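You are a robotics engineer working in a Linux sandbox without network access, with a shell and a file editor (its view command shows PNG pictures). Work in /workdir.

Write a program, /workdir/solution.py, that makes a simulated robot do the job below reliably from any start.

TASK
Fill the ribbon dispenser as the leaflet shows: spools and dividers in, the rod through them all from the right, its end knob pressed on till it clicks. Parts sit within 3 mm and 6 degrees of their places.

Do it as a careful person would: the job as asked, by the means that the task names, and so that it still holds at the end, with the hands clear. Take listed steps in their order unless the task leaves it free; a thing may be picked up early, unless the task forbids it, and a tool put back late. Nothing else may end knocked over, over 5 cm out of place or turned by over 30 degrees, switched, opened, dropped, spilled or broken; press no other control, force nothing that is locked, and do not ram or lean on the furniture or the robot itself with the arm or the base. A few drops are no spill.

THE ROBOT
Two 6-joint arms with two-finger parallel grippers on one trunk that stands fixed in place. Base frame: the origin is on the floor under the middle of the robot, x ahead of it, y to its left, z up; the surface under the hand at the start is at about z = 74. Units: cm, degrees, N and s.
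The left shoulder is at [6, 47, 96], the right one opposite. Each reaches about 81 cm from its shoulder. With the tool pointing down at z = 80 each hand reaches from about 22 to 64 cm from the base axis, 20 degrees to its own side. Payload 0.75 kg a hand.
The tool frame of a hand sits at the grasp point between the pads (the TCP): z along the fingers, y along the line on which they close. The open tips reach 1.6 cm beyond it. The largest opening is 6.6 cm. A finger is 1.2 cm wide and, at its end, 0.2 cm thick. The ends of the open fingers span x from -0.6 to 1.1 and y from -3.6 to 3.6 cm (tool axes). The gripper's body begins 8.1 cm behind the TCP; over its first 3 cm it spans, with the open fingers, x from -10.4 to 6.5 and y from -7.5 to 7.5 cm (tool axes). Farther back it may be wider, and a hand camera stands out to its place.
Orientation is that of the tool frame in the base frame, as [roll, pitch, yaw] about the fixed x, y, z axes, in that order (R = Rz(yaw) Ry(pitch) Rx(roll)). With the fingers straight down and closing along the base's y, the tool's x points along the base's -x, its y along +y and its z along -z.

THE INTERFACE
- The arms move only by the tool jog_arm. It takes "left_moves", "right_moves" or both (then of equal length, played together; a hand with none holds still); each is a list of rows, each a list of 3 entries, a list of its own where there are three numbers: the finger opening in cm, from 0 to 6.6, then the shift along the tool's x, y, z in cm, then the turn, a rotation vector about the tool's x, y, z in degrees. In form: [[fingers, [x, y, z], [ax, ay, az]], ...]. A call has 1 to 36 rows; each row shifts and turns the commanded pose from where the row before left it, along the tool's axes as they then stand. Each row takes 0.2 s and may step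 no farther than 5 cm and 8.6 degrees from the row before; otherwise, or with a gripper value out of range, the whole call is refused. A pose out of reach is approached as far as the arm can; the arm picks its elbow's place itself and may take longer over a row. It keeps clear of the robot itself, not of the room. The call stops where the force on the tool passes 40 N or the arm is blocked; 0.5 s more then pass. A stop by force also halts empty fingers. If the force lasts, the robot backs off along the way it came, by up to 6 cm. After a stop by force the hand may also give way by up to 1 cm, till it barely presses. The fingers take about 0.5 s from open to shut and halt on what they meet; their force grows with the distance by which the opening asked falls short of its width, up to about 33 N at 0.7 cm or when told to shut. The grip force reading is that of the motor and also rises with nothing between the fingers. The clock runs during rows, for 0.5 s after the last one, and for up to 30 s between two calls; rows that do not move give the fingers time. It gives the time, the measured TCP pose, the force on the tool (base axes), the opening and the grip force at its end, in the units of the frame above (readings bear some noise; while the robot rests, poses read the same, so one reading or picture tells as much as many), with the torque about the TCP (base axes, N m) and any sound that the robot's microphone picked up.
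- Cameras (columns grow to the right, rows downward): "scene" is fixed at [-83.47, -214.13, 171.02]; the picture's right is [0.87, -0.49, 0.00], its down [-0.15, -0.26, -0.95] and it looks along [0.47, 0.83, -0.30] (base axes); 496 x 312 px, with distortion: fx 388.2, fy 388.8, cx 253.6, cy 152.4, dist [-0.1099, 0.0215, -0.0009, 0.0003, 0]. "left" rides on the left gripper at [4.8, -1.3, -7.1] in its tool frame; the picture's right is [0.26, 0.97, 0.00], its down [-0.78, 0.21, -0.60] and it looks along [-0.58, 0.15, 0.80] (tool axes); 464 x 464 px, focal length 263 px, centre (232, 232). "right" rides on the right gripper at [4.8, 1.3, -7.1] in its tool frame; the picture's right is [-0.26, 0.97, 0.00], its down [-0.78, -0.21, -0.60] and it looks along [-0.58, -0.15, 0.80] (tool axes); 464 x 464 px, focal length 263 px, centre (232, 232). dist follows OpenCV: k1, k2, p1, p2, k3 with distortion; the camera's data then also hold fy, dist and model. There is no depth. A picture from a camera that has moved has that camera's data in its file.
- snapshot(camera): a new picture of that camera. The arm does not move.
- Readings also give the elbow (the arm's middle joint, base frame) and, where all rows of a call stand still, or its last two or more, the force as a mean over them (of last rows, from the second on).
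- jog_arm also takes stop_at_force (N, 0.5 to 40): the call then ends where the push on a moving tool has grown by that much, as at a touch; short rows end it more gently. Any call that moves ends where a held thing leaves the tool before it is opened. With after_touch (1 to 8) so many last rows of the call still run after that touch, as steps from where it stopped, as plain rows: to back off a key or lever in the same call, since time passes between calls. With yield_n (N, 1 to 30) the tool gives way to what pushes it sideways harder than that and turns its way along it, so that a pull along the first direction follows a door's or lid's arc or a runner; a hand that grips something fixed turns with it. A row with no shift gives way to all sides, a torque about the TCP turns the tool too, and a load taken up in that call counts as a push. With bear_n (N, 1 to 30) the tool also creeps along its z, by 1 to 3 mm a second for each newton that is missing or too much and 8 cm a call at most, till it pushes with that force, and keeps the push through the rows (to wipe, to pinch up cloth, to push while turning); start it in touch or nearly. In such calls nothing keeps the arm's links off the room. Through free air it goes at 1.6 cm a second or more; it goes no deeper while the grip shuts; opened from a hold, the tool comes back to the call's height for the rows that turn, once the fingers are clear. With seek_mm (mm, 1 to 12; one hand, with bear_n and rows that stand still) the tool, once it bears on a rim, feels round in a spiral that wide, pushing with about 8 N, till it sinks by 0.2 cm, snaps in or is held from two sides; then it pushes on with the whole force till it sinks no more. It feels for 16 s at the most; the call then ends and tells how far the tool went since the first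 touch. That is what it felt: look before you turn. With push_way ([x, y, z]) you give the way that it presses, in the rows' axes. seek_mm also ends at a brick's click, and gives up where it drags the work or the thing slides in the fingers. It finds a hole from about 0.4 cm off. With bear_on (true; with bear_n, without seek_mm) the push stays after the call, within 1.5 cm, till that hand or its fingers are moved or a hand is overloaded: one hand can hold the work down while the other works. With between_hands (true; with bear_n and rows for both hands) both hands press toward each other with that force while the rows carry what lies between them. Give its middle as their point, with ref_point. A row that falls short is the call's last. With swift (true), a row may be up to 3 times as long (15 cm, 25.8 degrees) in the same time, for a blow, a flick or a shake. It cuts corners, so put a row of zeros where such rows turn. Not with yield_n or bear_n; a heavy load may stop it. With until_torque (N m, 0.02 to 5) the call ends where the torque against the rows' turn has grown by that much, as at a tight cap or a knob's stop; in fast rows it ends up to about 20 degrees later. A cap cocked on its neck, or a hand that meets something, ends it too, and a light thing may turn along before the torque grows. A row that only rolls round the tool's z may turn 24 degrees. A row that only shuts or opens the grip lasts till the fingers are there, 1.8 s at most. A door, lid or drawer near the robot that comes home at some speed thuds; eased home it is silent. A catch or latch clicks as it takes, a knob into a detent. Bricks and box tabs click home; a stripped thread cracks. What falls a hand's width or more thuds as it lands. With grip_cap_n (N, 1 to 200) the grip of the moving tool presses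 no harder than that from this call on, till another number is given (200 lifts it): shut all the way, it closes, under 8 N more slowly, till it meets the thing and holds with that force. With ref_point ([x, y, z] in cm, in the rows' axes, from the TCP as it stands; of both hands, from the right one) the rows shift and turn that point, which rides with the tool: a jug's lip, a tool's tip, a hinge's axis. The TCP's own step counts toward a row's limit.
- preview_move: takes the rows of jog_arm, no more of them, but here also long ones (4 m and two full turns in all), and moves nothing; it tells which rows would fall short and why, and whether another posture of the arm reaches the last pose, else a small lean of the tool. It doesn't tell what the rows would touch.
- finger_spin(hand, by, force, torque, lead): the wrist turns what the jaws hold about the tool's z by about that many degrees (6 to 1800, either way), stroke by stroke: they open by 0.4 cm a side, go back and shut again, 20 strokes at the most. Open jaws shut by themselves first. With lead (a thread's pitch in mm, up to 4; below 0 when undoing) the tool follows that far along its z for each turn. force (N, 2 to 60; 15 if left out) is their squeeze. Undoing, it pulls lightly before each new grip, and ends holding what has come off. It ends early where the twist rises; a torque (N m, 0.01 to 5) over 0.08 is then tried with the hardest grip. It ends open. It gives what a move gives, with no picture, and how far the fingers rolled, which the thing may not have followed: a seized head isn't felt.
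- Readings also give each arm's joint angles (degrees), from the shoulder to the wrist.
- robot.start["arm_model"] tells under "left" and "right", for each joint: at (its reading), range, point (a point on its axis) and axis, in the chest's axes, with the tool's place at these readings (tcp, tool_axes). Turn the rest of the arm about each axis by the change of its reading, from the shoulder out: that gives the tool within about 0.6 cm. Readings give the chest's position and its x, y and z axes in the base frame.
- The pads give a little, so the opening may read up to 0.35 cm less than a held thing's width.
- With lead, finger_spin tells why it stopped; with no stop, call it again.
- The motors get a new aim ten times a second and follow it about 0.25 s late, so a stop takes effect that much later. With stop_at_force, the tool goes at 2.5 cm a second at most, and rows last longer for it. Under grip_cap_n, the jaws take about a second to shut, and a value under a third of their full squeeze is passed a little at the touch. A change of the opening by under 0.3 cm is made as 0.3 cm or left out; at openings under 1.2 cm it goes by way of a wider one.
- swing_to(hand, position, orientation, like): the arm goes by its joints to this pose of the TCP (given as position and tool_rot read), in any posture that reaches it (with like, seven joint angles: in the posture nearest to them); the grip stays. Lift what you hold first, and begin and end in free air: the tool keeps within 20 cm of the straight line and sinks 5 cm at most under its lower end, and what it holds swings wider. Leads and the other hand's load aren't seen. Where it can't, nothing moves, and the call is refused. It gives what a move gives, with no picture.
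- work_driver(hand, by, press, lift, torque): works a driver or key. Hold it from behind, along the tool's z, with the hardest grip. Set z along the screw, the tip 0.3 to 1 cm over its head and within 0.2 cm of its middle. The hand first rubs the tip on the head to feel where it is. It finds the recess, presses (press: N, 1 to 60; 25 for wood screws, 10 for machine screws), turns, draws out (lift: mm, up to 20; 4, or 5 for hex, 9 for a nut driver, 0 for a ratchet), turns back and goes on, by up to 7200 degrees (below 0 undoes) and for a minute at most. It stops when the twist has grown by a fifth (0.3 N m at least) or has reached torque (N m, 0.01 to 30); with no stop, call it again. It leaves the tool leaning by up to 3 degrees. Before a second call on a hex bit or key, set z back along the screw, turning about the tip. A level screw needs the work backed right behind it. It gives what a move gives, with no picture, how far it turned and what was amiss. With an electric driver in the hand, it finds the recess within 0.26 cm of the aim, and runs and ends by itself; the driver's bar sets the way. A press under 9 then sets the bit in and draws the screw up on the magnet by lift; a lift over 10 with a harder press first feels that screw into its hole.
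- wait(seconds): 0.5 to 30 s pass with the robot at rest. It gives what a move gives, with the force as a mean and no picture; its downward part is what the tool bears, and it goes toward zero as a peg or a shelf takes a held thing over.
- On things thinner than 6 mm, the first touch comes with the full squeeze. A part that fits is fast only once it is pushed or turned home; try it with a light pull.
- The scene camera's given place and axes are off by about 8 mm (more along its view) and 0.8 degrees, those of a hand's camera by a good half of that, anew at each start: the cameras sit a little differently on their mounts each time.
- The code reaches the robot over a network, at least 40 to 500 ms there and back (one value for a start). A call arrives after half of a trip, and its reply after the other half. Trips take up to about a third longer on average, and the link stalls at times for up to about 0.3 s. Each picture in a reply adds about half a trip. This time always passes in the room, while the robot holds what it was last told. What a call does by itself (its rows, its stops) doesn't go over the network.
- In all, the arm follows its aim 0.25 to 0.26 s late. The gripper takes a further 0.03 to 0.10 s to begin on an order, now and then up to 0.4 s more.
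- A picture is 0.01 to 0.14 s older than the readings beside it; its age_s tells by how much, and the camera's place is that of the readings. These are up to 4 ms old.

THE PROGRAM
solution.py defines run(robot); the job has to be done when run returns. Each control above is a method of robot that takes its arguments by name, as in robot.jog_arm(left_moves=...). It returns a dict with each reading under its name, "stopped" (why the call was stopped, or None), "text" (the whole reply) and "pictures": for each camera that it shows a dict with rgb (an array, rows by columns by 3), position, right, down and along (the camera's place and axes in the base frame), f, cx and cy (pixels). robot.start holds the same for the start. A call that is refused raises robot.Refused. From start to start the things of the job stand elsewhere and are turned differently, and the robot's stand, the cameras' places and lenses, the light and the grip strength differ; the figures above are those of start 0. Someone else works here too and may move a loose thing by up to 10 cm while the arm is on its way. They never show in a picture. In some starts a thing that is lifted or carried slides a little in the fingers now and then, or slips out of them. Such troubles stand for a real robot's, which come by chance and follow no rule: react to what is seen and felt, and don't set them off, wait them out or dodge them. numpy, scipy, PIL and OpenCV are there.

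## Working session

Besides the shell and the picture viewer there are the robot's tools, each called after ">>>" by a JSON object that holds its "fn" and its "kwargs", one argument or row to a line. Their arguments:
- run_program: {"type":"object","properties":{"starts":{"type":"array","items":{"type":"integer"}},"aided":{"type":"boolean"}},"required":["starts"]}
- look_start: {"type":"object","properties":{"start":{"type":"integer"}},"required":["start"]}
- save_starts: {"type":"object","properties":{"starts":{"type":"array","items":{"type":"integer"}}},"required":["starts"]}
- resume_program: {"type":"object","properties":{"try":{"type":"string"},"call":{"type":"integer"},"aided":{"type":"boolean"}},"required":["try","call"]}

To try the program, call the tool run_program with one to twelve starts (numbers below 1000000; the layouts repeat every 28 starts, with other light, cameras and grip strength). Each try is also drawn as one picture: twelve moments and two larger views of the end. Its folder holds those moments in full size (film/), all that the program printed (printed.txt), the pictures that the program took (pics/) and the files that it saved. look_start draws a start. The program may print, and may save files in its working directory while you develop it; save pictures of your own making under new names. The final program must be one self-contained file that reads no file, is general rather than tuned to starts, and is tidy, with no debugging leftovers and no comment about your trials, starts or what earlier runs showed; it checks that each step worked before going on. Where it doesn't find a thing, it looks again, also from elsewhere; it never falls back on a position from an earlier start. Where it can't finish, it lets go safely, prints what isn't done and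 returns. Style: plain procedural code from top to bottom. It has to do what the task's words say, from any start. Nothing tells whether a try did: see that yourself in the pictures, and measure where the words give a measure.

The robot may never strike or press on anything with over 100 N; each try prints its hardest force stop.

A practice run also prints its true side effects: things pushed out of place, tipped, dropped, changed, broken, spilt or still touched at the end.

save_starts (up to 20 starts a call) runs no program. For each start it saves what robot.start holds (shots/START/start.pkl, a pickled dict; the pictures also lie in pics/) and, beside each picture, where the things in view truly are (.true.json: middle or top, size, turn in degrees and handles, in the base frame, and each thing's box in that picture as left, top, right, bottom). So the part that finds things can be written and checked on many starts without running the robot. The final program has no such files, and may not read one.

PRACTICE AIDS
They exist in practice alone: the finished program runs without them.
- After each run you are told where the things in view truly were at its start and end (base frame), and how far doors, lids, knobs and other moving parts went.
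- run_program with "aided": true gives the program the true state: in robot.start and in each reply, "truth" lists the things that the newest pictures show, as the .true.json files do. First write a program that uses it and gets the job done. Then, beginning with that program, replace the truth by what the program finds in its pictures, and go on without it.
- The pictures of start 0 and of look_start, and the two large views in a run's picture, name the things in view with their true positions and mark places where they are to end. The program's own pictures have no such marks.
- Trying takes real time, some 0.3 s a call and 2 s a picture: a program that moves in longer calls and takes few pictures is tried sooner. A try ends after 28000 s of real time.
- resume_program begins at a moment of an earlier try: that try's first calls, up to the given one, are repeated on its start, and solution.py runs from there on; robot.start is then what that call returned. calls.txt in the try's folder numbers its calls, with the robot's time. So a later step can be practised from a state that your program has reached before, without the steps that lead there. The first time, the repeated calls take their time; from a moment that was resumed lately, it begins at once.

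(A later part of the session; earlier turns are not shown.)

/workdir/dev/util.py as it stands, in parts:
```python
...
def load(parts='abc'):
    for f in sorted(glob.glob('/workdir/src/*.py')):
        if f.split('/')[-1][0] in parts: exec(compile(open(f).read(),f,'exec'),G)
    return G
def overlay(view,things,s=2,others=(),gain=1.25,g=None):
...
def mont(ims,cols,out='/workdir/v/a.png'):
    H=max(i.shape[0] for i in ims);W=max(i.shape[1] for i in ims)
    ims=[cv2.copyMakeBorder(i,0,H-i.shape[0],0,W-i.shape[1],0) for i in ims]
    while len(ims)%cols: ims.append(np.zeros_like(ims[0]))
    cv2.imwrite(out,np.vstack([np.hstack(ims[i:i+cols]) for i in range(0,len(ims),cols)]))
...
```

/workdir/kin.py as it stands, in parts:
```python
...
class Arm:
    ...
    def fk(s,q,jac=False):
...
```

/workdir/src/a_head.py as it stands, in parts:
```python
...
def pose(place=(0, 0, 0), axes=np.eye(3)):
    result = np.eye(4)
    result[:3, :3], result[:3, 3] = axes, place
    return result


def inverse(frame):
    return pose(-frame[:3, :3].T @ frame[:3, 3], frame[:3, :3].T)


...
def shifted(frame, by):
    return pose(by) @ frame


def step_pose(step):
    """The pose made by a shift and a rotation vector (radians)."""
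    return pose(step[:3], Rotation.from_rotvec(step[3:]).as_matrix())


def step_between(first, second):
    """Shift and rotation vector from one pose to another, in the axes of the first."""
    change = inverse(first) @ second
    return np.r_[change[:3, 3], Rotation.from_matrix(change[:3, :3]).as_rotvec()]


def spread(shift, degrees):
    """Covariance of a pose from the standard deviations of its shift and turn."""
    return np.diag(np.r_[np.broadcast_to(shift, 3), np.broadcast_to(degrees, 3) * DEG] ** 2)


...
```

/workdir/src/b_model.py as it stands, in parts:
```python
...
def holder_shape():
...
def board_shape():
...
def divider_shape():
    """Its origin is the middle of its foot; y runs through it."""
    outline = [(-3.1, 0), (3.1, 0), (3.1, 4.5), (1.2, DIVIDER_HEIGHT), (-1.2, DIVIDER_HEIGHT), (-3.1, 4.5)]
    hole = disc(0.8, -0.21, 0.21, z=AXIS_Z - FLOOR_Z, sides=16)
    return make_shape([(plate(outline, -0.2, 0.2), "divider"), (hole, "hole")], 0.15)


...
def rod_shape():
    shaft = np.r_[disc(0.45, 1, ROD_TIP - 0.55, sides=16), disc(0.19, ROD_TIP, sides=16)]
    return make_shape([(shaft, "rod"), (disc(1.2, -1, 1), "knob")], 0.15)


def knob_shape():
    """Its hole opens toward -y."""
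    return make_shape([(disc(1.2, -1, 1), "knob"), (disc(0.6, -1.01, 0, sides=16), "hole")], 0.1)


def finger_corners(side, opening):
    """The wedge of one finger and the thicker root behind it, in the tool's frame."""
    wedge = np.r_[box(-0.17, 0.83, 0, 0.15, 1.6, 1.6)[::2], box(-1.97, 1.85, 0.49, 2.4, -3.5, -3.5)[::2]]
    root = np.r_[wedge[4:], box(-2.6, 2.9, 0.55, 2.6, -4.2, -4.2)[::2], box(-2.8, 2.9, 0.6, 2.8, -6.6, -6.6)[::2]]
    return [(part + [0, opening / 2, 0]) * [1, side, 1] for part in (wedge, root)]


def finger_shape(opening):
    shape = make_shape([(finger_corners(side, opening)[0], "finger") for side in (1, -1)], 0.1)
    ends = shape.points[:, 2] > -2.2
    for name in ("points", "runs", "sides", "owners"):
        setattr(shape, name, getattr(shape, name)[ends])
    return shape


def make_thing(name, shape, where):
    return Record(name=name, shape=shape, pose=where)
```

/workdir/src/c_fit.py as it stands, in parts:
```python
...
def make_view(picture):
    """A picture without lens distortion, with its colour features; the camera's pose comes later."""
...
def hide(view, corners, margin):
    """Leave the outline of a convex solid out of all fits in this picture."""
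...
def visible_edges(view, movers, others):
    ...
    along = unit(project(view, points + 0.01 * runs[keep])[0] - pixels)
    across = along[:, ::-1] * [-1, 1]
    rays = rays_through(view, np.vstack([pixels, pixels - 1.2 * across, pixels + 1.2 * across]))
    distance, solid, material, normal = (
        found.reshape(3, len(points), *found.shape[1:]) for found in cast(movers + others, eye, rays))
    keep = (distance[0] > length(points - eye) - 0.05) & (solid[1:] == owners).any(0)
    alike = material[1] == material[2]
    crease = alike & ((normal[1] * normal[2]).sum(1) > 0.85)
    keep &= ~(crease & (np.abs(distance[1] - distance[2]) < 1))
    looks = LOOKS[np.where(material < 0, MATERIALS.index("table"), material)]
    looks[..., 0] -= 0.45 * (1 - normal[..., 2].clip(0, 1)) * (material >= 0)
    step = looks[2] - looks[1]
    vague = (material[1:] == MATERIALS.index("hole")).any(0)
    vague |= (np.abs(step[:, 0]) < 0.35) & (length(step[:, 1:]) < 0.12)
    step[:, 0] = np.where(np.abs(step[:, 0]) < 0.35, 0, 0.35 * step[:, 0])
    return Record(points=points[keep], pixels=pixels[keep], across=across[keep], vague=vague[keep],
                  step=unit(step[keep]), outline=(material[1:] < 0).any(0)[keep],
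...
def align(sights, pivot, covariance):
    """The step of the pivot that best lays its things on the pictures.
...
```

View /workdir/v/a.png

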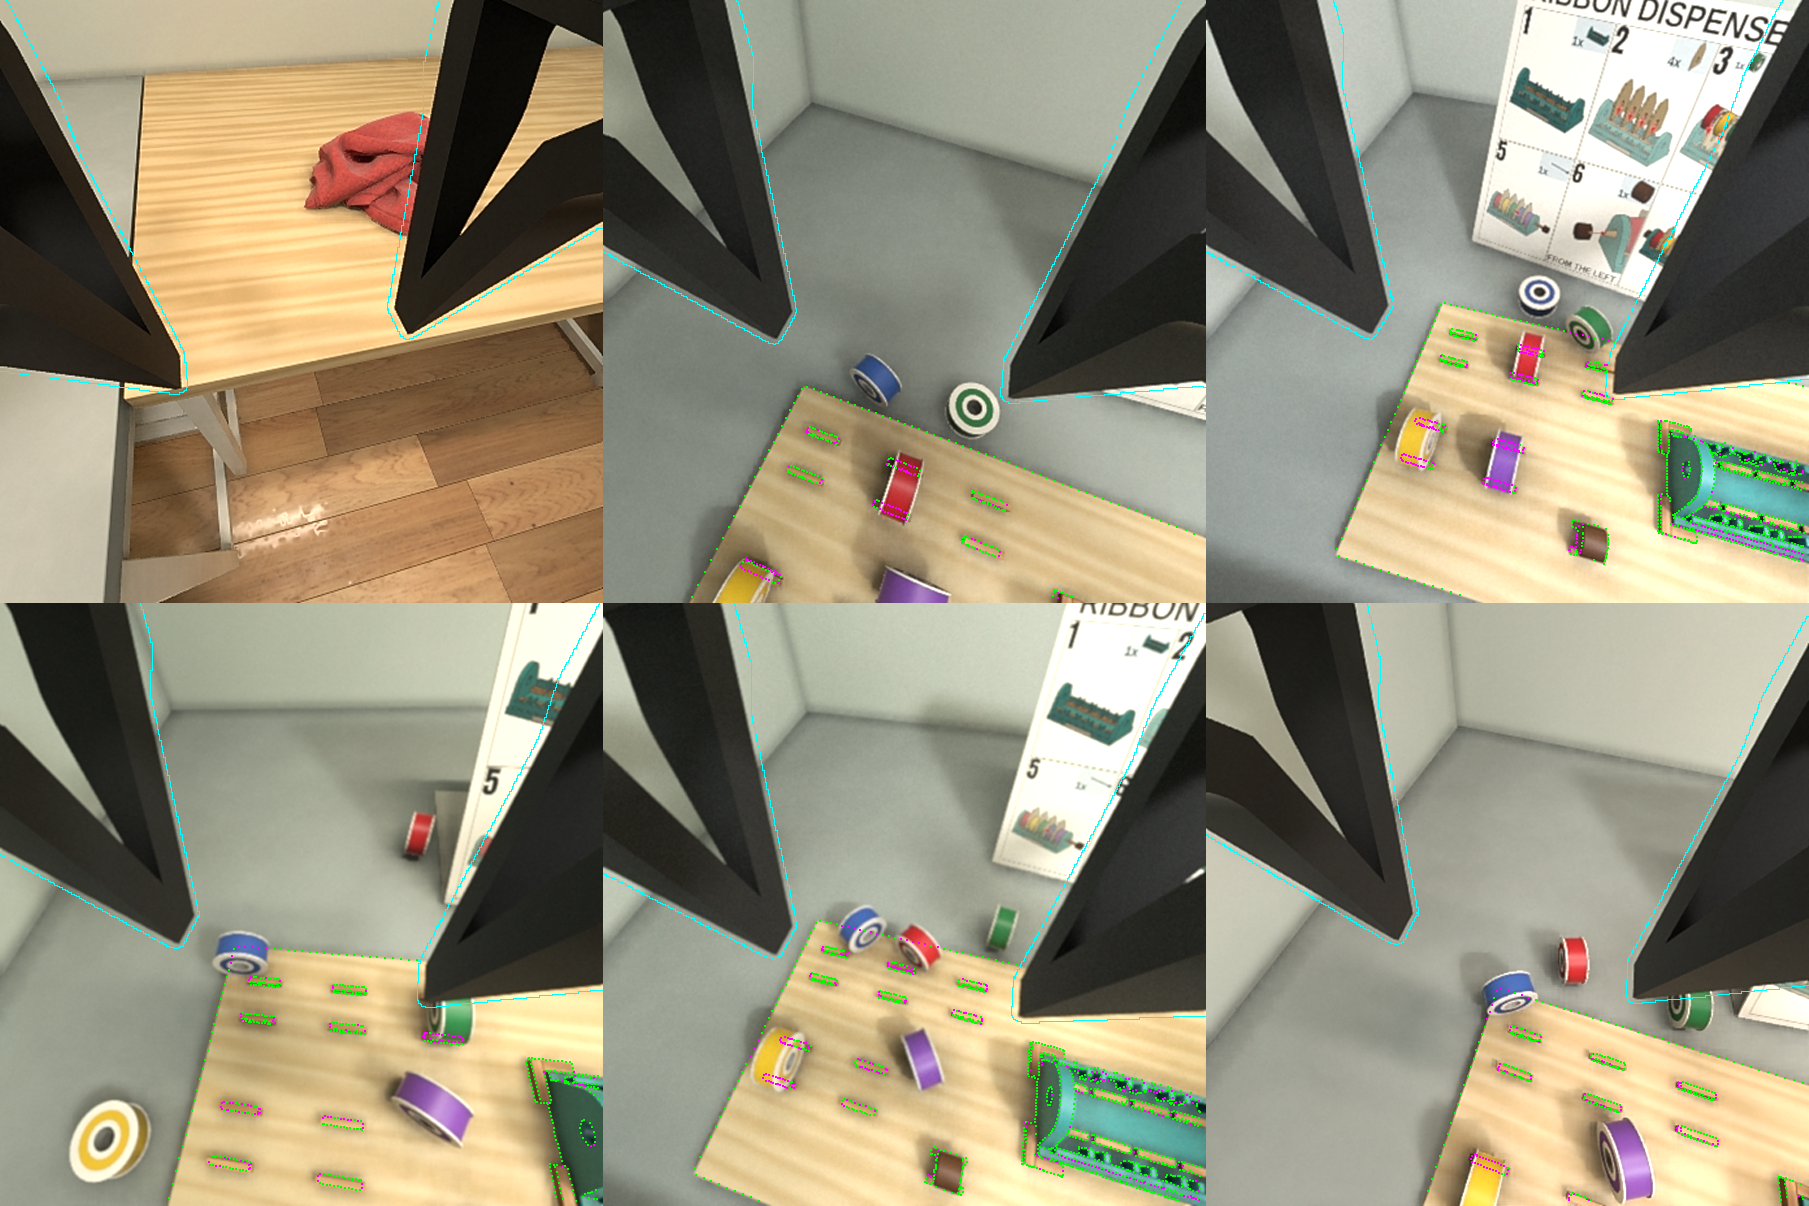

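View /workdir/start0/pics/000_scene.png

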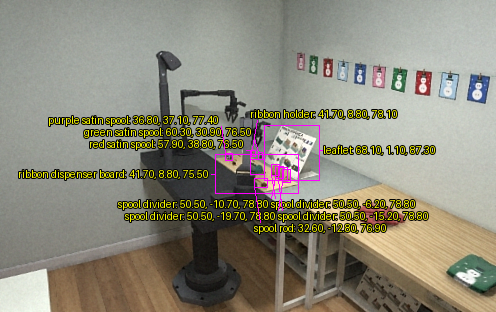

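```bash
cd /workdir && cat shots/0/pics/000_left.true.json | head -c 5000; echo; cat all_truth.txt; cat mont.py; ls runs/005_start0 runs/005_start0/pics | head -100
```

```text
{"time_s": 0.0, "things": [{"name": "red satin spool", "centre": [57.9, 38.8, 76.5], "size": [2.2, 5.0, 5.0], "yaw": 104.0, "tilt": 8, "foot_top_z": [73.7, 79.3], "box": [195, 211, 212, 243]}, {"name": "yellow satin spool", "centre": [38.7, 40.8, 77.6], "size": [2.2, 5.0, 5.0], "yaw": -90.0, "tilt": 0, "foot_top_z": [75.1, 80.1], "box": [239, 76, 271, 127]}, {"name": "green satin spool", "centre": [60.3, 30.9, 76.5], "size": [2.2, 5.0, 5.0], "yaw": 167.0, "tilt": 8, "foot_top_z": [73.7, 79.3], "box": [134, 213, 169, 244]}, {"name": "blue satin spool", "centre": [54.2, 44.0, 77.4], "size": [2.2, 5.0, 5.0], "yaw": 61.0, "tilt": 2, "foot_top_z": [74.8, 80.0], "box": [225, 200, 259, 235]}, {"name": "purple satin spool", "centre": [36.8, 37.1, 77.4], "size": [2.2, 5.0, 5.0], "yaw": 7.0, "tilt": 35, "foot_top_z": [73.9, 80.9], "box": [205, 60, 252, 90]}, {"name": "spool divider", "centre": [50.5, -6.2, 78.8], "size": [0.4, 6.2, 7.8], "yaw": -90.0, "tilt": 0, "foot_top_z": [74.9, 82.7]}, {"name": "spool divider", "centre": [50.5, -10.7, 78.8], "size": [0.4, 6.2, 7.8], "yaw": -90.0, "tilt": 0, "foot_top_z": [74.9, 82.7]}, {"name": "spool divider", "centre": [50.5, -15.2, 78.8], "size": [0.4, 6.2, 7.8], "yaw": -90.0, "tilt": 0, "foot_top_z": [74.9, 82.7]}, {"name": "spool divider", "centre": [50.5, -19.7, 78.8], "size": [0.4, 6.2, 7.8], "yaw": -90.0, "tilt": 0, "foot_top_z": [74.9, 82.7]}, {"name": "spool rod", "centre": [32.6, -12.8, 76.9], "size": [2.4, 2.4, 20.8], "yaw": -180.0, "tilt": 90, "foot_top_z": [75.6, 78.3]}, {"name": "end knob", "centre": [34.7, 24.3, 76.3], "size": [2.4, 2.4, 2.0], "yaw": -87.0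, "tilt": 90, "foot_top_z": [75.1, 77.5], "box": [101, 0, 128, 31]}, {"name": "ribbon holder", "centre": [41.7, 8.8, 78.1], "size": [17.4, 8.0, 6.5], "yaw": -90.0, "tilt": 0, "foot_top_z": [74.9, 81.4], "box": [0, 11, 59, 106]}, {"name": "ribbon dispenser board", "centre": [41.7, 8.8, 75.5], "size": [72.0, 26.0, 3.1], "yaw": -90.0, "tilt": 0, "foot_top_z": [74.0, 77.1], "box": [0, 0, 314, 210]}, {"name": "leaflet", "centre": [68.1, 1.1, 87.3], "size": [42.0, 19.3, 26.5], "yaw": -90.0, "tilt": 0, "foot_top_z": [74.0, 100.5], "box": [0, 254, 101, 286]}]}
== 0 [39.47, 37.75, 104.78] [34.58, -6.44, 99.07] [179.8, -1.1, 180.0] [0.0, 0.02, 96.0]
    red satin spool [57.9, 38.8, 76.5] [2.2, 5.0, 5.0] 104.0 8
    yellow satin spool [38.7, 40.8, 77.6] [2.2, 5.0, 5.0] -90.0 0
    green satin spool [60.3, 30.9, 76.5] [2.2, 5.0, 5.0] 167.0 8
    blue satin spool [54.2, 44.0, 77.4] [2.2, 5.0, 5.0] 61.0 2
    purple satin spool [36.8, 37.1, 77.4] [2.2, 5.0, 5.0] 7.0 35
    spool divider [50.5, -6.2, 78.8] [0.4, 6.2, 7.8] -90.0 0
    spool divider [50.5, -10.7, 78.8] [0.4, 6.2, 7.8] -90.0 0
    spool divider [50.5, -15.2, 78.8] [0.4, 6.2, 7.8] -90.0 0
    spool divider [50.5, -19.7, 78.8] [0.4, 6.2, 7.8] -90.0 0
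    spool rod [32.6, -12.8, 76.9] [2.4, 2.4, 20.8] -180.0 90
    end knob [34.7, 24.3, 76.3] [2.4, 2.4, 2.0] -87.0 90
    ribbon holder [41.7, 8.8, 78.1] [17.4, 8.0, 6.5] -90.0 0
    ribbon dispenser board [41.7, 8.8, 75.5] [72.0, 26.0, 3.1] -90.0 0
    leaflet [68.1, 1.1, 87.3] [42.0, 19.3, 26.5] -90.0 0
== 1 [34.65, 23.51, 108.03] [34.53, -6.78, 99.41] [179.2, -0.9, -180.0] [0.01, 0.01, 96.0]
    red satin spool [58.7, 28.4, 76.5] [2.2, 5.0, 5.0] 4.0 8
    yellow satin spool [38.4, 39.3, 77.4] [2.2, 5.0, 5.0] -119.0 5
    green satin spool [52.9, 17.1, 77.4] [2.2, 5.0, 5.0] 149.0 3
    blue satin spool [56.0, 43.4, 75.1] [2.2, 5.0, 5.0] 139.0 90
    purple satin spool [45.1, 31.1, 77.4] [2.2, 5.0, 5.0] -107.0 159
    spool divider [50.5, -11.2, 78.8] [0.4, 6.2, 7.8] -90.0 0
    spool divider [50.5, -15.7, 78.8] [0.4, 6.2, 7.8] -90.0 0
    spool divider [50.5, -20.2, 78.8] [0.4, 6.2, 7.8] -90.0 0
    spool divider [50.5, -24.7, 78.8] [0.4, 6.2, 7.8] -90.0 0
    spool rod [32.6, -17.8, 76.9] [2.4, 2.4, 20.8] -180.0 90
    end knob [34.7, 19.3, 76.3] [2.4, 2.4, 2.0] -90.0 90
    ribbon holder [41.7, 3.8, 78.1] [17.4, 8.0, 6.5] -90.0 0
    ribbon dispenser board [41.7, 3.8, 75.5] [72.0, 26.0, 3.1] -90.0 0
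    leaflet [73.5, 1.5, 87.3] [42.0, 19.3, 26.5] -94.0 0
== 2 [41.04, 30.02, 106.09] [37.29, -64.87, 95.46] [179.5, -1.1, 179.8] [0.0, -0.02, 95.99]
    red satin spool [65.4, 33.0, 75.1] [2.2, 5.0, 5.0] -35.0 90
    yellow satin spool [45.2, 43.9, 77.4] [2.2, 5.0, 5.0] 69.0 5
    green satin spool [64.6, 21.3, 76.5] [2.2, 5.0, 5.0] 57.0 7
    blue satin spool [64.1, 41.5, 75.1] [2.2, 5.0, 5.0] -175.0 90
    purple satin spool [49.9, 27.9, 77.4] [2.2, 5.0, 5.0] -174.0 5
    spool divider [55.5, -6.2, 78.8] [0.4, 6.2, 7.8] -90.0 0
    spool divider [55.5, -10.7, 78.8] [0.4, 6.2, 7.8] -90.0 0
    spool divider [55.5, -15.2, 78.8] [0.4, 6.2, 7.8] -90.0 0
    spool divider [55.5, -19.7, 78.8] [0.4, 6.2, 7.8] -90.0 0
    spool rod [37.6, -12.8, 76.9] [2.4, 2.4, 20.8] -180.0 90
    end knob [39.7, 24.3, 76.3] [2.4, 2.4, 2.0] -90.0 90
    ribbon holder [46.7, 8.8, 78.1] [17.4, 8.0, 6.5] -90.0 0
    ribbon dispenser board [46.7, 8.8, 75.5] [72.0, 26.0, 3.1] -90.0 0
import cv2,numpy as np,sys,os
# usage: mont.py out cols scale files...
out,cols,sc=sys.argv[1],int(sys.argv[2]),float(sys.argv[3])
ims=[]
for f in sys.argv[4:]:
    im=cv2.imread(f)
    if 'scene' not in f and 'film' not in f and 'noflip' not in f: im=im[::-1,::-1].copy()
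    im=cv2.resize(im,None,fx=sc,fy=sc,interpolation=cv2.INTER_CUBIC if sc>=1 else cv2.INTER_AREA)
    cv2.putText(im,os.path.basename(f)[:-4],(5,18),0,0.55,(0,255,255),1)
    ims.append(im)
H=max(i.shape[0] for i in ims);W=max(i.shape[1] for i in ims)
ims=[cv2.copyMakeBorder(i,0,H-i.shape[0],0,W-i.shape[1],0) for i in ims]
while len(ims)%cols: ims.append(np.zeros_like(ims[0]))
cv2.imwrite(out,np.vstack([np.hstack(ims[i:i+cols]) for i in range(0,len(ims),cols)]))
runs/005_start0:
calls.txt
film
film.png
log.pkl
pics
printed.txt
solution.py

runs/005_start0/pics:
000_left.json
000_left.png
000_right.json
000_right.png
000_scene.json
000_scene.png
005_left.json
005_left.png
008_left.json
008_left.png
010_left.json
010_left.png
012_left.json
012_left.png
014_left.json
014_left.png
017_left.json
017_left.png
019_left.json
019_left.png
021_left.json
021_left.png
024_left.json
024_left.png
026_left.json
026_left.png
030_left.json
030_left.png
032_left.json
032_left.png
035_left.json
035_left.png
039_left.json
039_left.png
042_left.json
042_left.png
044_left.json
044_left.png
047_left.json
047_left.png
049_left.json
049_left.png
051_left.json
051_left.png
053_left.json
053_left.png
055_left.json
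055_left.png
058_right.json
058_right.png
060_right.json
060_right.png
062_right.json
062_right.png
066_right.json
066_right.png
068_right.json
068_right.png
071_right.json
071_right.png
073_right.json
073_right.png
077_right.json
077_right.png
```

```bash
cd /workdir && rm dev/t1.pkl dev/m1.pkl dev/m2.pkl; python3 mont.py v/a.png 6 0.7 runs/005_start0/pics/0{05,08,10,12,14,17,19,21,24,26,30,32,35,39,42,44,47,49,51,53,55}_left.png runs/005_start0/pics/0{58,60,62,66,68,71,73,77}_right.png; ls runs/005_start0/pics | tail -20
```

```text
053_left.json
053_left.png
055_left.json
055_left.png
058_right.json
058_right.png
060_right.json
060_right.png
062_right.json
062_right.png
066_right.json
066_right.png
068_right.json
068_right.png
071_right.json
071_right.png
073_right.json
073_right.png
077_right.json
077_right.png
```

View /workdir/v/a.png

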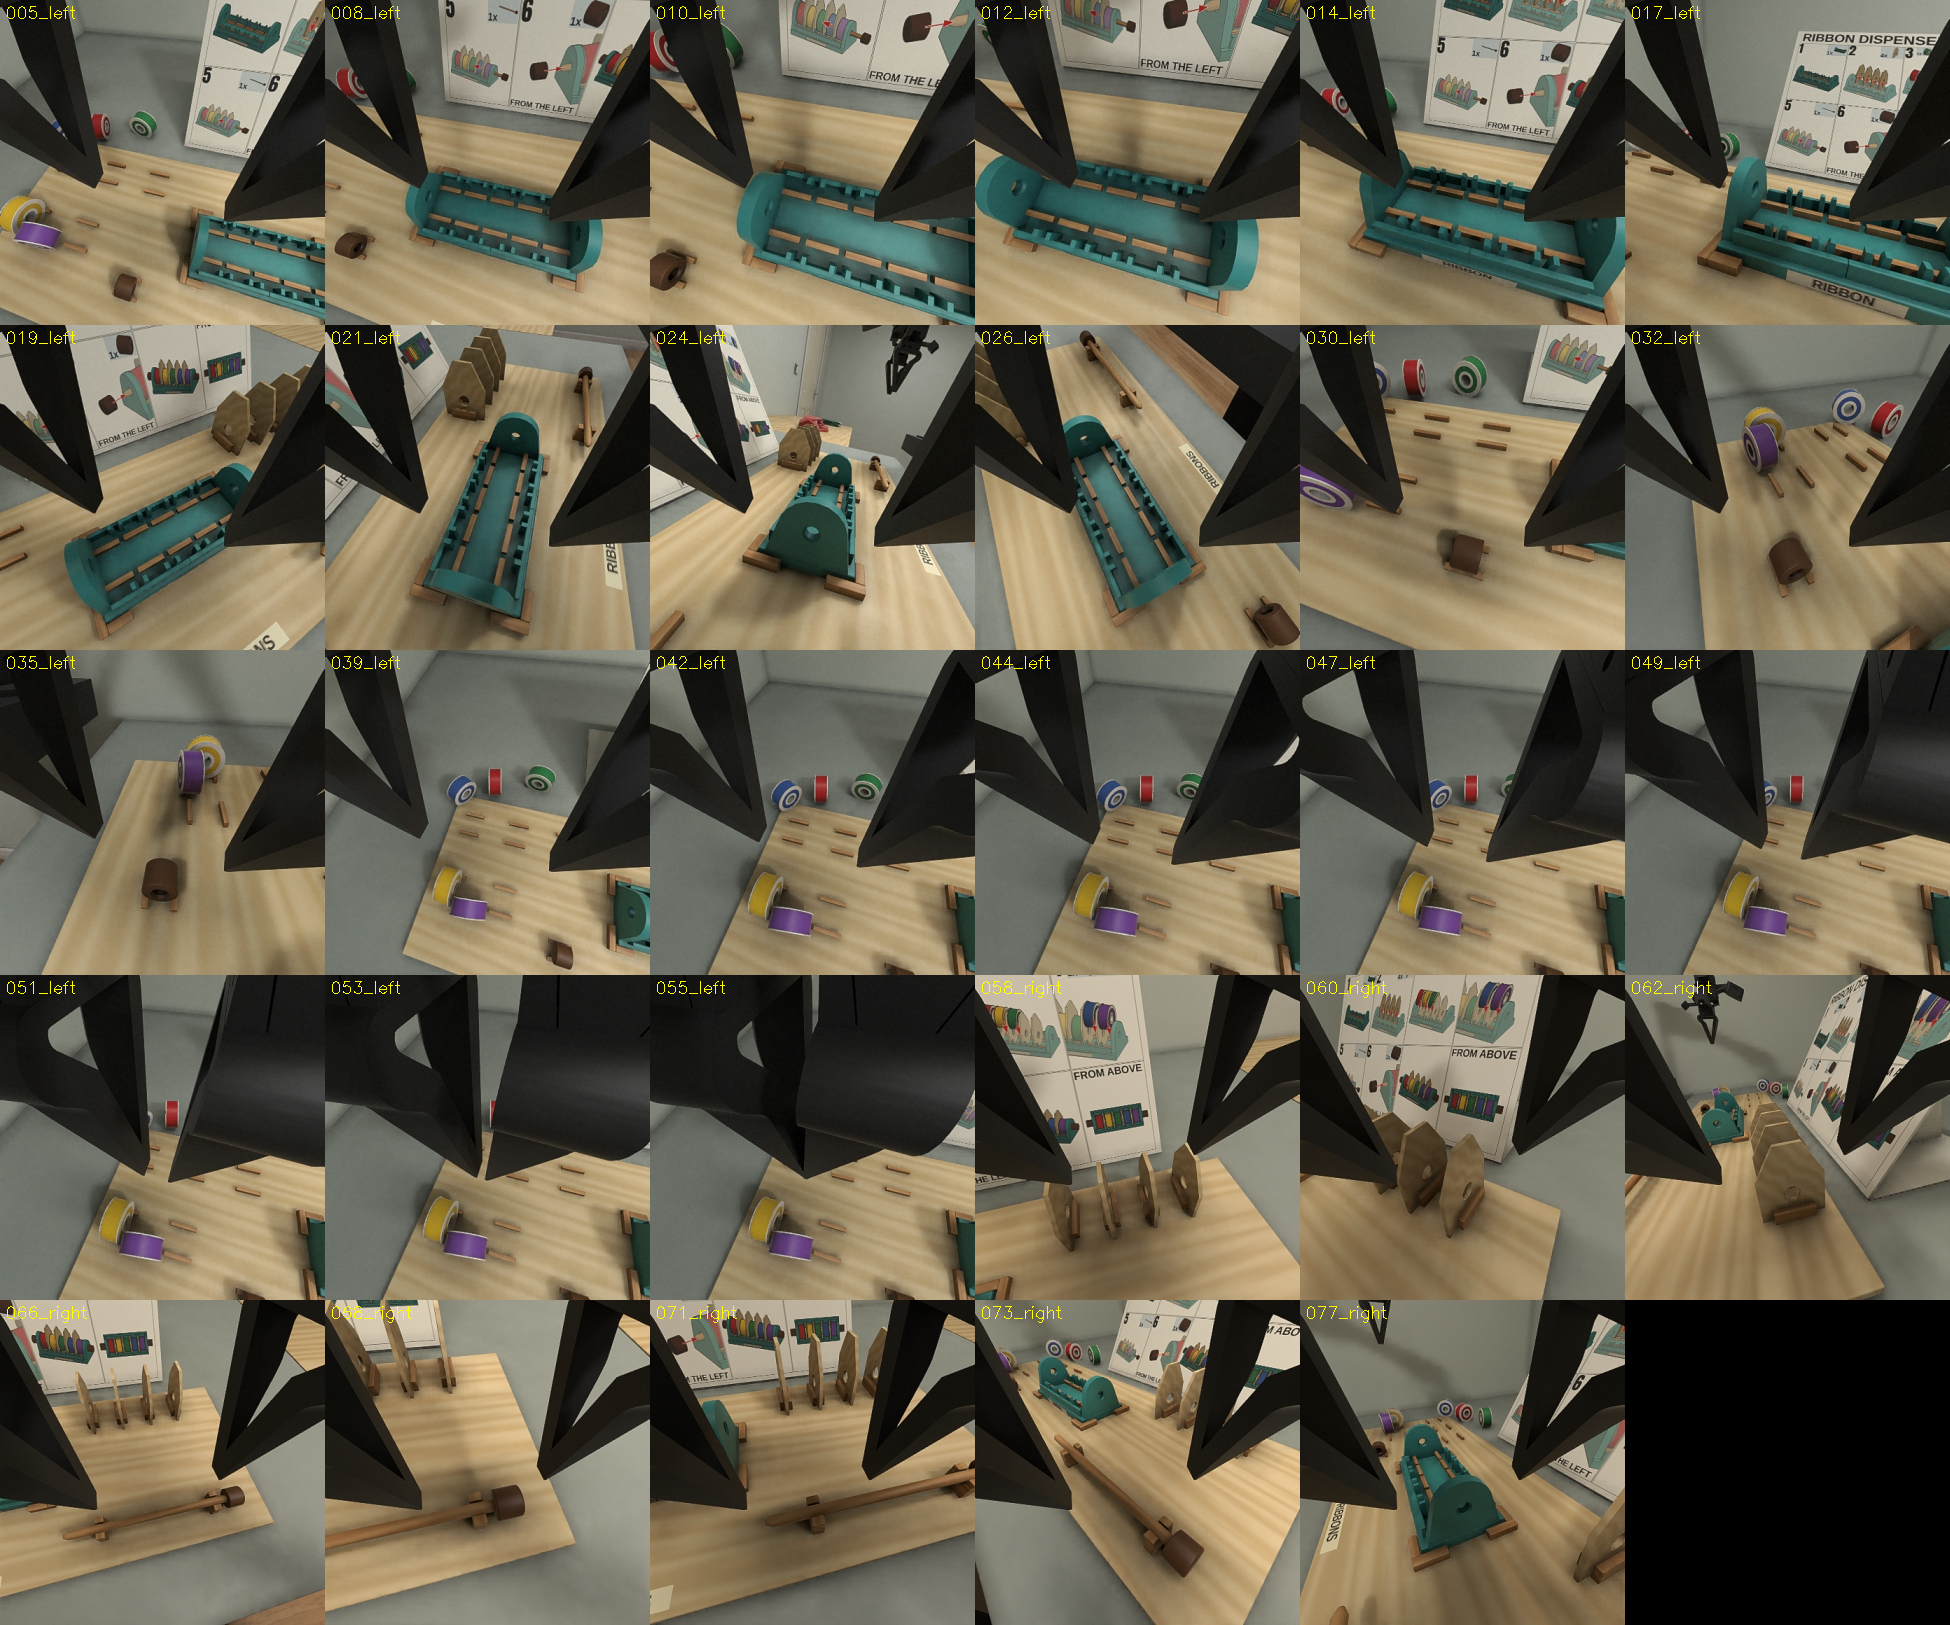

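```bash
cd /workdir && sed -i 's/keep &= ~(crease & (np.abs(distance\[1\] - distance\[2\]) < 1))/keep \&= ~(crease \& np.isclose(distance[1], distance[2], atol=1))/' src/c_fit.py && grep -n isclose src/c_fit.py && cat > dev/t2.py <<'EOF'
from util import *
sys.path.insert(0,'/workdir')
globals().update(load())
holder=make_thing('holder',holder_shape(),pose());board=make_thing('board',board_shape(),pose())
dv=divider_shape();divs=[make_thing('d',dv,pose((x,y,0))) for x,y in RACK]
rod=make_thing('rod',rod_shape(),pose((-9.1,-31,2.0)));knob=make_thing('knob',knob_shape(),pose((-7,15.5,1.36)))
kit=[holder,board,*divs,rod,knob]
log=pickle.load(open('/workdir/runs/005_start0/log.pkl','rb'))
print([ (l[0], type(l[1]).__name__) for l in log][:12]); print(log[0][2].keys())
O=np.array([41.7,8.8,74.9])
last=log[0][2];mounts={};out=[];ims=[];prev={}
items=[('shot','left',log[0][2]),('shot','right',log[0][2])]+log[1:]
for kind,h,r in items:
    if kind!='shot':
        last=r;continue
    p=r['pictures'][h];v=make_view(p);d=last
    tool=pose(d[h+'_position'],Rotation.from_euler('xyz',d[h+'_tool_rot'],degrees=True).as_matrix())
    cam=pose(p['position'],Rotation.from_matrix(np.c_[p['right'],p['down'],p['along']]).as_matrix())
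    w=d[h+'_gripper_width']
    v.pose=inverse(tool)@cam
    if h not in mounts: nominal=v.pose
    fing=make_thing('f',finger_shape(w),pose())
    f=align([(v,[fing],[])],v.pose,spread(.4,.4));m=v.pose@inverse(step_pose(f.step))
    mount=mounts.setdefault(h,m)
    v.pose=mount
    for side in (1,-1):
        for c in finger_corners(side,w): hide(v,c,3)
    tool=shifted(tool,-O);guess=tool@step_pose(prev.get(h,np.zeros(6)));v.pose=guess@mount
    g=align([(v,kit,[])],guess,spread(.6,2.0));true=guess@inverse(step_pose(g.step));v.pose=true@mount
    e=step_between(tool,true);prev[h]=e
    q=np.array(d[h+'_joint angles'])[[0,1,3,4,5,6]]
    print(h[0],'w%.1f'%w,'fing %.2f'%f.share,f.step[:3].round(2),(f.step[3:]/DEG).round(2),'kit %.2f %4d'%(g.share,g.support),e[:3].round(2),(e[3:]/DEG).round(1),q.round(0))
    out.append((h,q,tool,true,g.information,w));ims.append(overlay(v,kit,1))
pickle.dump((log[0][2]['arm_model'],out),open('t2.pkl','wb'))
mont([ims[i] for i in (2,5,7,9,10,13,24,25,27,28,29,30)],4)
EOF
cd dev && python3 t2.py
```

```text
98:    keep &= ~(crease & np.isclose(distance[1], distance[2], atol=1))
[('start', 'NoneType'), ('right', 'tuple'), ('left', 'tuple'), ('shot', 'str'), ('left', 'tuple'), ('shot', 'str'), ('left', 'tuple'), ('shot', 'str'), ('left', 'tuple'), ('shot', 'str'), ('left', 'tuple'), ('shot', 'str')]
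dict_keys(['stopped', 'text', 'time', 'left_position', 'left_tool_rot', 'left_force', 'left_moment', 'left_gripper_width', 'left_gripper_force', 'left_joint angles', 'left_elbow', 'right_position', 'right_tool_rot', 'right_force', 'right_moment', 'right_gripper_width', 'right_gripper_force', 'right_joint angles', 'right_elbow', 'chest position', 'chest axes', 'pictures', 'arm_model'])
l w6.6 fing 0.91 [ 0.17 -0.2  -0.31] [ 0.2  -0.04 -0.  ] kit 0.73  452 [ 0.23  0.07 -0.13] [-0.1  2.3 -0.7] [15. -2. 94.  0. 88. 15.]
r w6.6 fing 0.87 [0.18 0.07 0.22] [-0.18  0.13  0.09] kit 0.82 1090 [-0.02  0.28 -0.04] [ 0.3 -2.  -0.1] [55. 30. 60.  0. 91. 54.]
l w6.6 fing 0.88 [ 0.15 -0.2  -0.3 ] [ 0.17 -0.04 -0.02] kit 0.76  808 [-0.05  0.45 -0.09] [-0.9  2.3 -0.8] [38. 17. 89. -0. 75. 38.]
l w6.6 fing 0.82 [ 0.11 -0.2  -0.33] [ 0.1  -0.03 -0.03] kit 0.78  658 [-0.02  0.56 -0.23] [-1.   2.  -0.5] [45. 44. 53.  6. 90. 45.]
l w6.6 fing 0.92 [ 0.15 -0.2  -0.31] [ 0.15 -0.09  0.06] kit 0.74  582 [ 0.02  0.49 -0.29] [-0.8  2.1 -0.5] [39. 46. 61.  9. 84. 38.]
l w6.6 fing 0.73 [ 0.13 -0.2  -0.31] [ 0.11 -0.02 -0.02] kit 0.76  545 [-0.    0.64 -0.28] [-0.9  2.  -0.3] [44. 61. 33. 10. 97. 44.]
l w6.6 fing 0.73 [ 0.16 -0.2  -0.32] [ 0.13 -0.02 -0.07] kit 0.79  577 [-0.31  0.79  0.19] [-1.8  1.4 -1.1] [ 55.  32.  87. -16.  55.  63.]
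l w6.6 fing 0.75 [ 0.15 -0.18 -0.35] [ 0.12 -0.03 -0.06] kit 0.82  575 [-0.81  0.96  0.51] [-2.6 -0.3 -1.3] [ 63.  26. 109. -52.  42. 102.]
l w6.6 fing 0.85 [ 0.17 -0.2  -0.35] [ 0.08 -0.06  0.06] kit 0.81  904 [ 0.31  0.54 -0.06] [ 0.6  2.3 -0.8] [48. 34. 75. -1. 71.  3.]
l w6.6 fing 0.94 [ 0.11 -0.22 -0.35] [ 0.09 -0.04 -0.02] kit 0.79 1077 [ 0.56  0.17 -0.05] [ 2.4  1.  -0.8] [ 44.  34.  80.  -1.  67. -46.]
l w6.6 fing 0.93 [ 0.12 -0.2  -0.36] [ 0.07 -0.01 -0.01] kit 0.79  590 [-0.17  0.13 -0.2 ] [ 2.3 -1.1 -1. ] [ 24.  23. 110.  42.  43. -96.]
l w6.6 fing 0.89 [ 0.08 -0.24 -0.34] [ 0.09 -0.04  0.04] kit 0.78  859 [ 0.62 -0.35  0.04] [ 2.3 -0.5 -0.8] [ 48.  34.  77. -11.  71. -82.]
l w6.6 fing 0.86 [ 0.14 -0.2  -0.32] [ 0.16 -0.03 -0.03] kit 0.71  304 [-0.11  0.45  0.  ] [-1.   2.1 -1.2] [ 38.  17. 115.  -1.  47.  38.]
l w6.6 fing 0.94 [ 0.13 -0.18 -0.29] [ 0.24 -0.01  0.03] kit 0.66  324 [-0.64  0.18  0.07] [-2.8  0.1 -1.3] [ 45.  18. 116. -14.  48. 105.]
l w6.6 fing 0.95 [ 0.1  -0.16 -0.29] [0.19 0.   0.06] kit 0.59  191 [-0.57 -0.16 -0.06] [-2.6 -0.9 -1.1] [ 44.  21. 110. -11.  54. 130.]
l w6.6 fing 0.92 [ 0.14 -0.17 -0.31] [ 0.2  -0.05  0.03] kit 0.73  446 [ 0.17  0.03 -0.23] [-0.2  2.4 -0.7] [18. 12. 91.  3. 86. 17.]
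l w5.0 fing 0.89 [ 0.15 -0.22 -0.3 ] [ 0.14 -0.04  0.01] kit 0.69  328 [ 0.    0.29 -0.02] [ 0.1  2.5 -0.9] [ 19.   5. 106.  -0.  70.  19.]
l w4.0 fing 0.86 [ 0.16 -0.19 -0.33] [ 0.13 -0.05  0.03] kit 0.68  306 [ 0.01  0.32 -0.04] [ 0.2  2.6 -0.8] [ 19.   5. 106.  -0.  70.  19.]
l w3.0 fing 0.86 [ 0.15 -0.21 -0.26] [ 0.11 -0.02 -0.01] kit 0.65  272 [ 0.04  0.25 -0.07] [-0.   2.5 -0.9] [ 19.   5. 106.   0.  70.  19.]
l w2.0 fing 0.89 [ 0.14 -0.2  -0.28] [ 0.08 -0.01  0.05] kit 0.66  247 [-0.01  0.24 -0.06] [-0.1  2.6 -0.9] [ 19.   5. 106.  -0.  70.  19.]
l w1.2 fing 0.88 [ 0.13 -0.24 -0.21] [ 0.11  0.01 -0.01] kit 0.63  228 [-0.01  0.34 -0.03] [ 0.2  2.6 -0.8] [ 19.   5. 106.  -0.  70.  19.]
l w0.4 fing 0.92 [ 0.11 -0.27 -0.15] [ 0.06  0.17 -0.09] kit 0.66  232 [-0.01  0.41 -0.03] [ 0.3  2.6 -0.8] [ 19.   5. 106.  -0.  70.  19.]
l w0.0 fing 0.67 [ 0.16 -0.23 -0.06] [ 0.08 -0.   -0.05] kit 0.65  235 [ 0.01  0.37 -0.04] [ 0.2  2.6 -0.8] [ 19.   5. 106.  -0.  70.  20.]
r w6.6 fing 0.91 [0.22 0.09 0.2 ] [-0.15  0.16  0.06] kit 0.75  498 [ 0.1   0.37 -0.11] [ 0.5 -2.3 -1. ] [42. 32. 75. -7. 66. 45.]
r w6.6 fing 0.87 [0.26 0.1  0.23] [-0.16  0.12  0.12] kit 0.78  326 [-0.09  0.34 -0.  ] [ 1.5 -0.5 -1.7] [ 29.  24. 100.  10.  38. -23.]
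r w6.6 fing 0.90 [0.28 0.12 0.22] [-0.15  0.2   0.18] kit 0.81  502 [0.14 0.35 0.3 ] [ 0.8  1.9 -1.4] [ 15.  30.  92.  37.  56. -95.]
r w6.6 fing 0.90 [0.19 0.07 0.21] [-0.18  0.13  0.04] kit 0.80  818 [0.03 0.19 0.1 ] [ 0.8 -2.  -0.7] [50. 23. 88.  8. 76. 47.]
r w6.6 fing 0.94 [0.21 0.08 0.25] [-0.17  0.16  0.05] kit 0.76  589 [0.05 0.11 0.16] [ 1.  -1.9 -1.3] [ 41.  23. 106.   8.  59.  36.]
r w6.6 fing 0.88 [0.21 0.08 0.22] [-0.19  0.15  0.01] kit 0.76  768 [0.16 0.34 0.07] [-0.  -2.2 -1.3] [57. 35. 83.  0. 62. 57.]
r w6.6 fing 0.92 [0.27 0.1  0.2 ] [-0.13  0.15  0.07] kit 0.77  828 [-0.13  0.31  0.06] [ 1.6 -0.7 -1.8] [ 46.  12. 121.   4.  38. -17.]
r w6.6 fing 0.90 [0.3  0.08 0.24] [-0.1   0.16  0.19] kit 0.76  694 [-0.19  0.38  0.14] [ 1.6  0.3 -1.7] [ 47.  35.  84.  21.  41. -47.]
```

```bash
cd /workdir/dev && cat > t3.py <<'EOF'
from util import *
sys.path.insert(0,'/workdir')
from kin import Arm
from scipy.optimize import least_squares
globals().update(load())
log=pickle.load(open('/workdir/runs/005_start0/log.pkl','rb'));st=log[0][2]
_,out=pickle.load(open('t2.pkl','rb'))
O=np.array([41.7,8.8,74.9])
np.set_printoptions(suppress=True,linewidth=200)
print(st['arm_model']['left'])
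for h in ('left','right'):
    arm=Arm(st,h);D=[o for o in out if o[0]==h]
    if h=='left': D=D[:17]
    print('fk vs read',np.array([step_between(shifted(pose(*arm.fk(np.radians(q))),-O),tool) for _,q,tool,*_ in D]).std(0))
    for mode in ('joints','joints+base','joints+base+tool','joints+base+grav'):
        def pred(x,q,tool):
            q=np.radians(q);p,R,J=arm.fk(q,True)
            dq=x[:6].copy()
            if 'grav' in mode: dq=dq+x[18]*J[2]/50*DEG*np.array([1,1,1,0,0,0])+x[19]*J[2]/15*DEG*np.array([0,0,0,1,1,1])
            A=pose(p,R);B=pose(*arm.fk(q+dq))
            T=tool@inverse(A)@B
            if 'base' in mode: T=step_pose(x[6:12])@T
            if 'tool' in mode: T=T@step_pose(x[12:18])
            return T
        sd=np.r_[[.3*DEG]*3,[3*DEG]*3,[.3]*3,[.2*DEG]*3,[.15]*3,[.5*DEG]*3,1,1]
        def res(x):
            r=[]
            for _,q,tool,true,info,w in D:
                C=np.linalg.inv(info+1e-6*np.eye(6))+spread(.08,.2)
                r+=list(np.linalg.solve(np.linalg.cholesky(C),step_between(pred(x,q,tool),true)))
            return np.r_[r,x/sd]
        s=least_squares(res,np.zeros(20),x_scale=sd);x=s.x
        E=np.array([step_between(pred(x,q,tool),true) for _,q,tool,true,*_ in D]);E[:,3:]/=DEG
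        print(h,mode,'cost %.0f'%s.cost,'dq',(x[:6]/DEG).round(2),'base',x[6:9].round(2),(x[9:12]/DEG).round(2),'tool',x[12:15].round(2),(x[15:18]/DEG).round(2),x[18:].round(2),'rms',np.sqrt((E**2).mean(0)).round(2))
    print(E.round(2))
    print(np.array([np.sqrt(np.diag(np.linalg.inv(o[4])))/[1,1,1,DEG,DEG,DEG] for o in D]).round(3))
EOF
python3 t3.py
```

```text
{'at': [15.39, -1.47, 0.0, 94.13, 0.1, 88.54, 15.33], 'range': [[-175.0, 175.0], [-104.0, 70.0], [0.0, 0.0], [2.0, 178.0], [-175.0, 175.0], [-105.0, 126.0], [-175.0, 175.0]], 'point': [[6.0, 47.0, -4.8], [6.0, 47.0, 0.0], [6.0, 47.0, 0.0], [11.0, 45.62, 30.14], [30.26, 40.32, 29.21], [39.89, 37.67, 28.75], [39.67, 37.71, 18.28]], 'axis': [[0.0, 0.0, -1.0], [0.2654, 0.9641, 0.0], [0.0, 0.0, 0.0], [0.2654, 0.9641, 0.0], [-0.9631, 0.2651, 0.0464], [0.2654, 0.9642, -0.0017], [0.0206, -0.0039, 0.9998]], 'slides': [False, False, False, False, False, False, False], 'tcp': [39.49, 37.75, 8.78], 'tool_axes': [[-0.9998, 0.0002, 0.0198], [0.0003, 1.0, 0.0039], [-0.0198, 0.0039, -0.9998]]}
fk vs read [0.03329718 0.02732897 0.02705512 0.00102478 0.00086242 0.000943  ]
left joints cost 55 dq [-0.88  0.72 -1.32  0.79  2.73 -0.26] base [0. 0. 0.] [0. 0. 0.] tool [0. 0. 0.] [0. 0. 0.] [0. 0.] rms [0.08 0.14 0.09 0.3  0.13 0.09]
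left joints+base cost 13 dq [-0.32  0.01 -0.41  0.79  2.71  0.32] base [ 0.62  0.04 -0.13] [-0.03  0.01 -0.05] tool [0. 0. 0.] [0. 0. 0.] [0. 0.] rms [0.04 0.06 0.03 0.19 0.13 0.07]
left joints+base+tool cost 12 dq [-0.32  0.02 -0.38  0.8   2.69  0.32] base [ 0.65  0.03 -0.09] [-0.04  0.06 -0.06] tool [ 0.03 -0.01  0.02] [-0.06 -0.1  -0.01] [0. 0.] rms [0.04 0.06 0.03 0.17 0.13 0.07]
left joints+base+grav cost 13 dq [-0.32  0.07 -0.4   0.8   2.72  0.32] base [ 0.62  0.05 -0.14] [-0.01  0.02 -0.05] tool [0. 0. 0.] [-0.  0.  0.] [0.07 0.01] rms [0.04 0.06 0.04 0.19 0.13 0.07]
[[ 0.11 -0.11 -0.03 -0.24 -0.15 -0.11]
 [-0.01 -0.03 -0.   -0.06  0.04  0.  ]
 [ 0.05 -0.03  0.01 -0.05 -0.25  0.02]
 [ 0.04  0.    0.01 -0.05 -0.24  0.09]
 [ 0.04  0.02  0.04  0.05 -0.19  0.09]
 [ 0.02  0.03  0.04  0.08 -0.17  0.03]
 [-0.01  0.02  0.02 -0.03 -0.14  0.01]
 [-0.01  0.01  0.02 -0.05 -0.01  0.06]
 [ 0.01  0.05  0.02  0.24 -0.07  0.07]
 [ 0.03  0.01 -0.07  0.13 -0.06 -0.07]
 [ 0.02 -0.02 -0.01 -0.15 -0.06  0.07]
 [ 0.01 -0.01  0.02 -0.03 -0.1  -0.07]
 [ 0.01 -0.05 -0.03 -0.32  0.13 -0.13]
 [ 0.05 -0.09 -0.09 -0.38  0.11 -0.04]
 [ 0.07 -0.17 -0.02 -0.36 -0.11 -0.14]
 [-0.05  0.06  0.05  0.08  0.08 -0.02]
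 [-0.04  0.09  0.03  0.19  0.1   0.04]]
[[0.237 0.207 0.088 0.349 0.429 0.115]
 [0.084 0.051 0.037 0.129 0.244 0.051]
 [0.045 0.055 0.032 0.2   0.195 0.073]
 [0.023 0.026 0.017 0.129 0.14  0.054]
 [0.022 0.031 0.022 0.185 0.156 0.067]
 [0.021 0.034 0.019 0.186 0.145 0.073]
 [0.017 0.022 0.021 0.127 0.115 0.065]
 [0.021 0.031 0.025 0.145 0.109 0.049]
 [0.014 0.018 0.026 0.099 0.063 0.032]
 [0.018 0.024 0.032 0.106 0.068 0.064]
 [0.019 0.026 0.021 0.114 0.088 0.049]
 [0.02  0.026 0.041 0.158 0.151 0.099]
 [0.018 0.028 0.039 0.199 0.122 0.112]
 [0.025 0.039 0.064 0.32  0.229 0.193]
 [0.153 0.123 0.05  0.253 0.36  0.118]
 [0.122 0.166 0.061 0.36  0.329 0.143]
 [0.128 0.178 0.072 0.395 0.343 0.169]]
fk vs read [0.03053947 0.02586991 0.02807543 0.00048153 0.00066347 0.00097515]
right joints cost 19 dq [ 1.03 -0.32  0.62 -2.05 -1.33  0.79] base [0. 0. 0.] [0. 0. 0.] tool [0. 0. 0.] [0. 0. 0.] [0. 0.] rms [0.06 0.06 0.05 0.2  0.15 0.1 ]
right joints+base cost 7 dq [ 0.54 -0.05  0.08 -2.02 -1.08  0.36] base [-0.44  0.14 -0.05] [-0.05 -0.06  0.01] tool [0. 0. 0.] [0. 0. 0.] [0. 0.] rms [0.04 0.02 0.04 0.09 0.15 0.07]
right joints+base+tool cost 6 dq [ 0.56 -0.08  0.07 -2.04 -1.08  0.4 ] base [-0.42  0.12 -0.01] [ 0.01 -0.05  0.03] tool [0.02 0.03 0.05] [0.09 0.08 0.01] [0. 0.] rms [0.04 0.02 0.04 0.07 0.15 0.06]
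right joints+base+grav cost 7 dq [ 0.54  0.03  0.11 -2.03 -1.08  0.36] base [-0.45  0.13 -0.07] [-0.06 -0.05  0.01] tool [ 0. -0. -0.] [ 0. -0.  0.] [0.09 0.04] rms [0.04 0.02 0.04 0.08 0.15 0.07]
[[-0.09 -0.03 -0.07 -0.05  0.31  0.09]
 [ 0.04  0.04  0.02 -0.02 -0.21  0.03]
 [-0.03 -0.    0.02  0.03  0.07  0.12]
 [ 0.   -0.01  0.02  0.06  0.07 -0.08]
 [-0.    0.   -0.07  0.1   0.21 -0.01]
 [-0.   -0.01 -0.01  0.07  0.01 -0.05]
 [ 0.03 -0.02  0.04 -0.14 -0.08 -0.11]
 [ 0.04  0.01  0.02  0.11 -0.05  0.01]
 [ 0.    0.02 -0.    0.09  0.04  0.01]]
[[0.082 0.069 0.043 0.136 0.214 0.056]
 [0.074 0.031 0.031 0.127 0.317 0.096]
 [0.058 0.036 0.027 0.228 0.329 0.147]
 [0.025 0.025 0.037 0.111 0.069 0.08 ]
 [0.031 0.048 0.05  0.136 0.158 0.085]
 [0.014 0.026 0.044 0.12  0.145 0.075]
 [0.014 0.03  0.037 0.119 0.112 0.073]
 [0.019 0.021 0.034 0.11  0.072 0.051]
 [0.014 0.023 0.023 0.11  0.067 0.061]]
```

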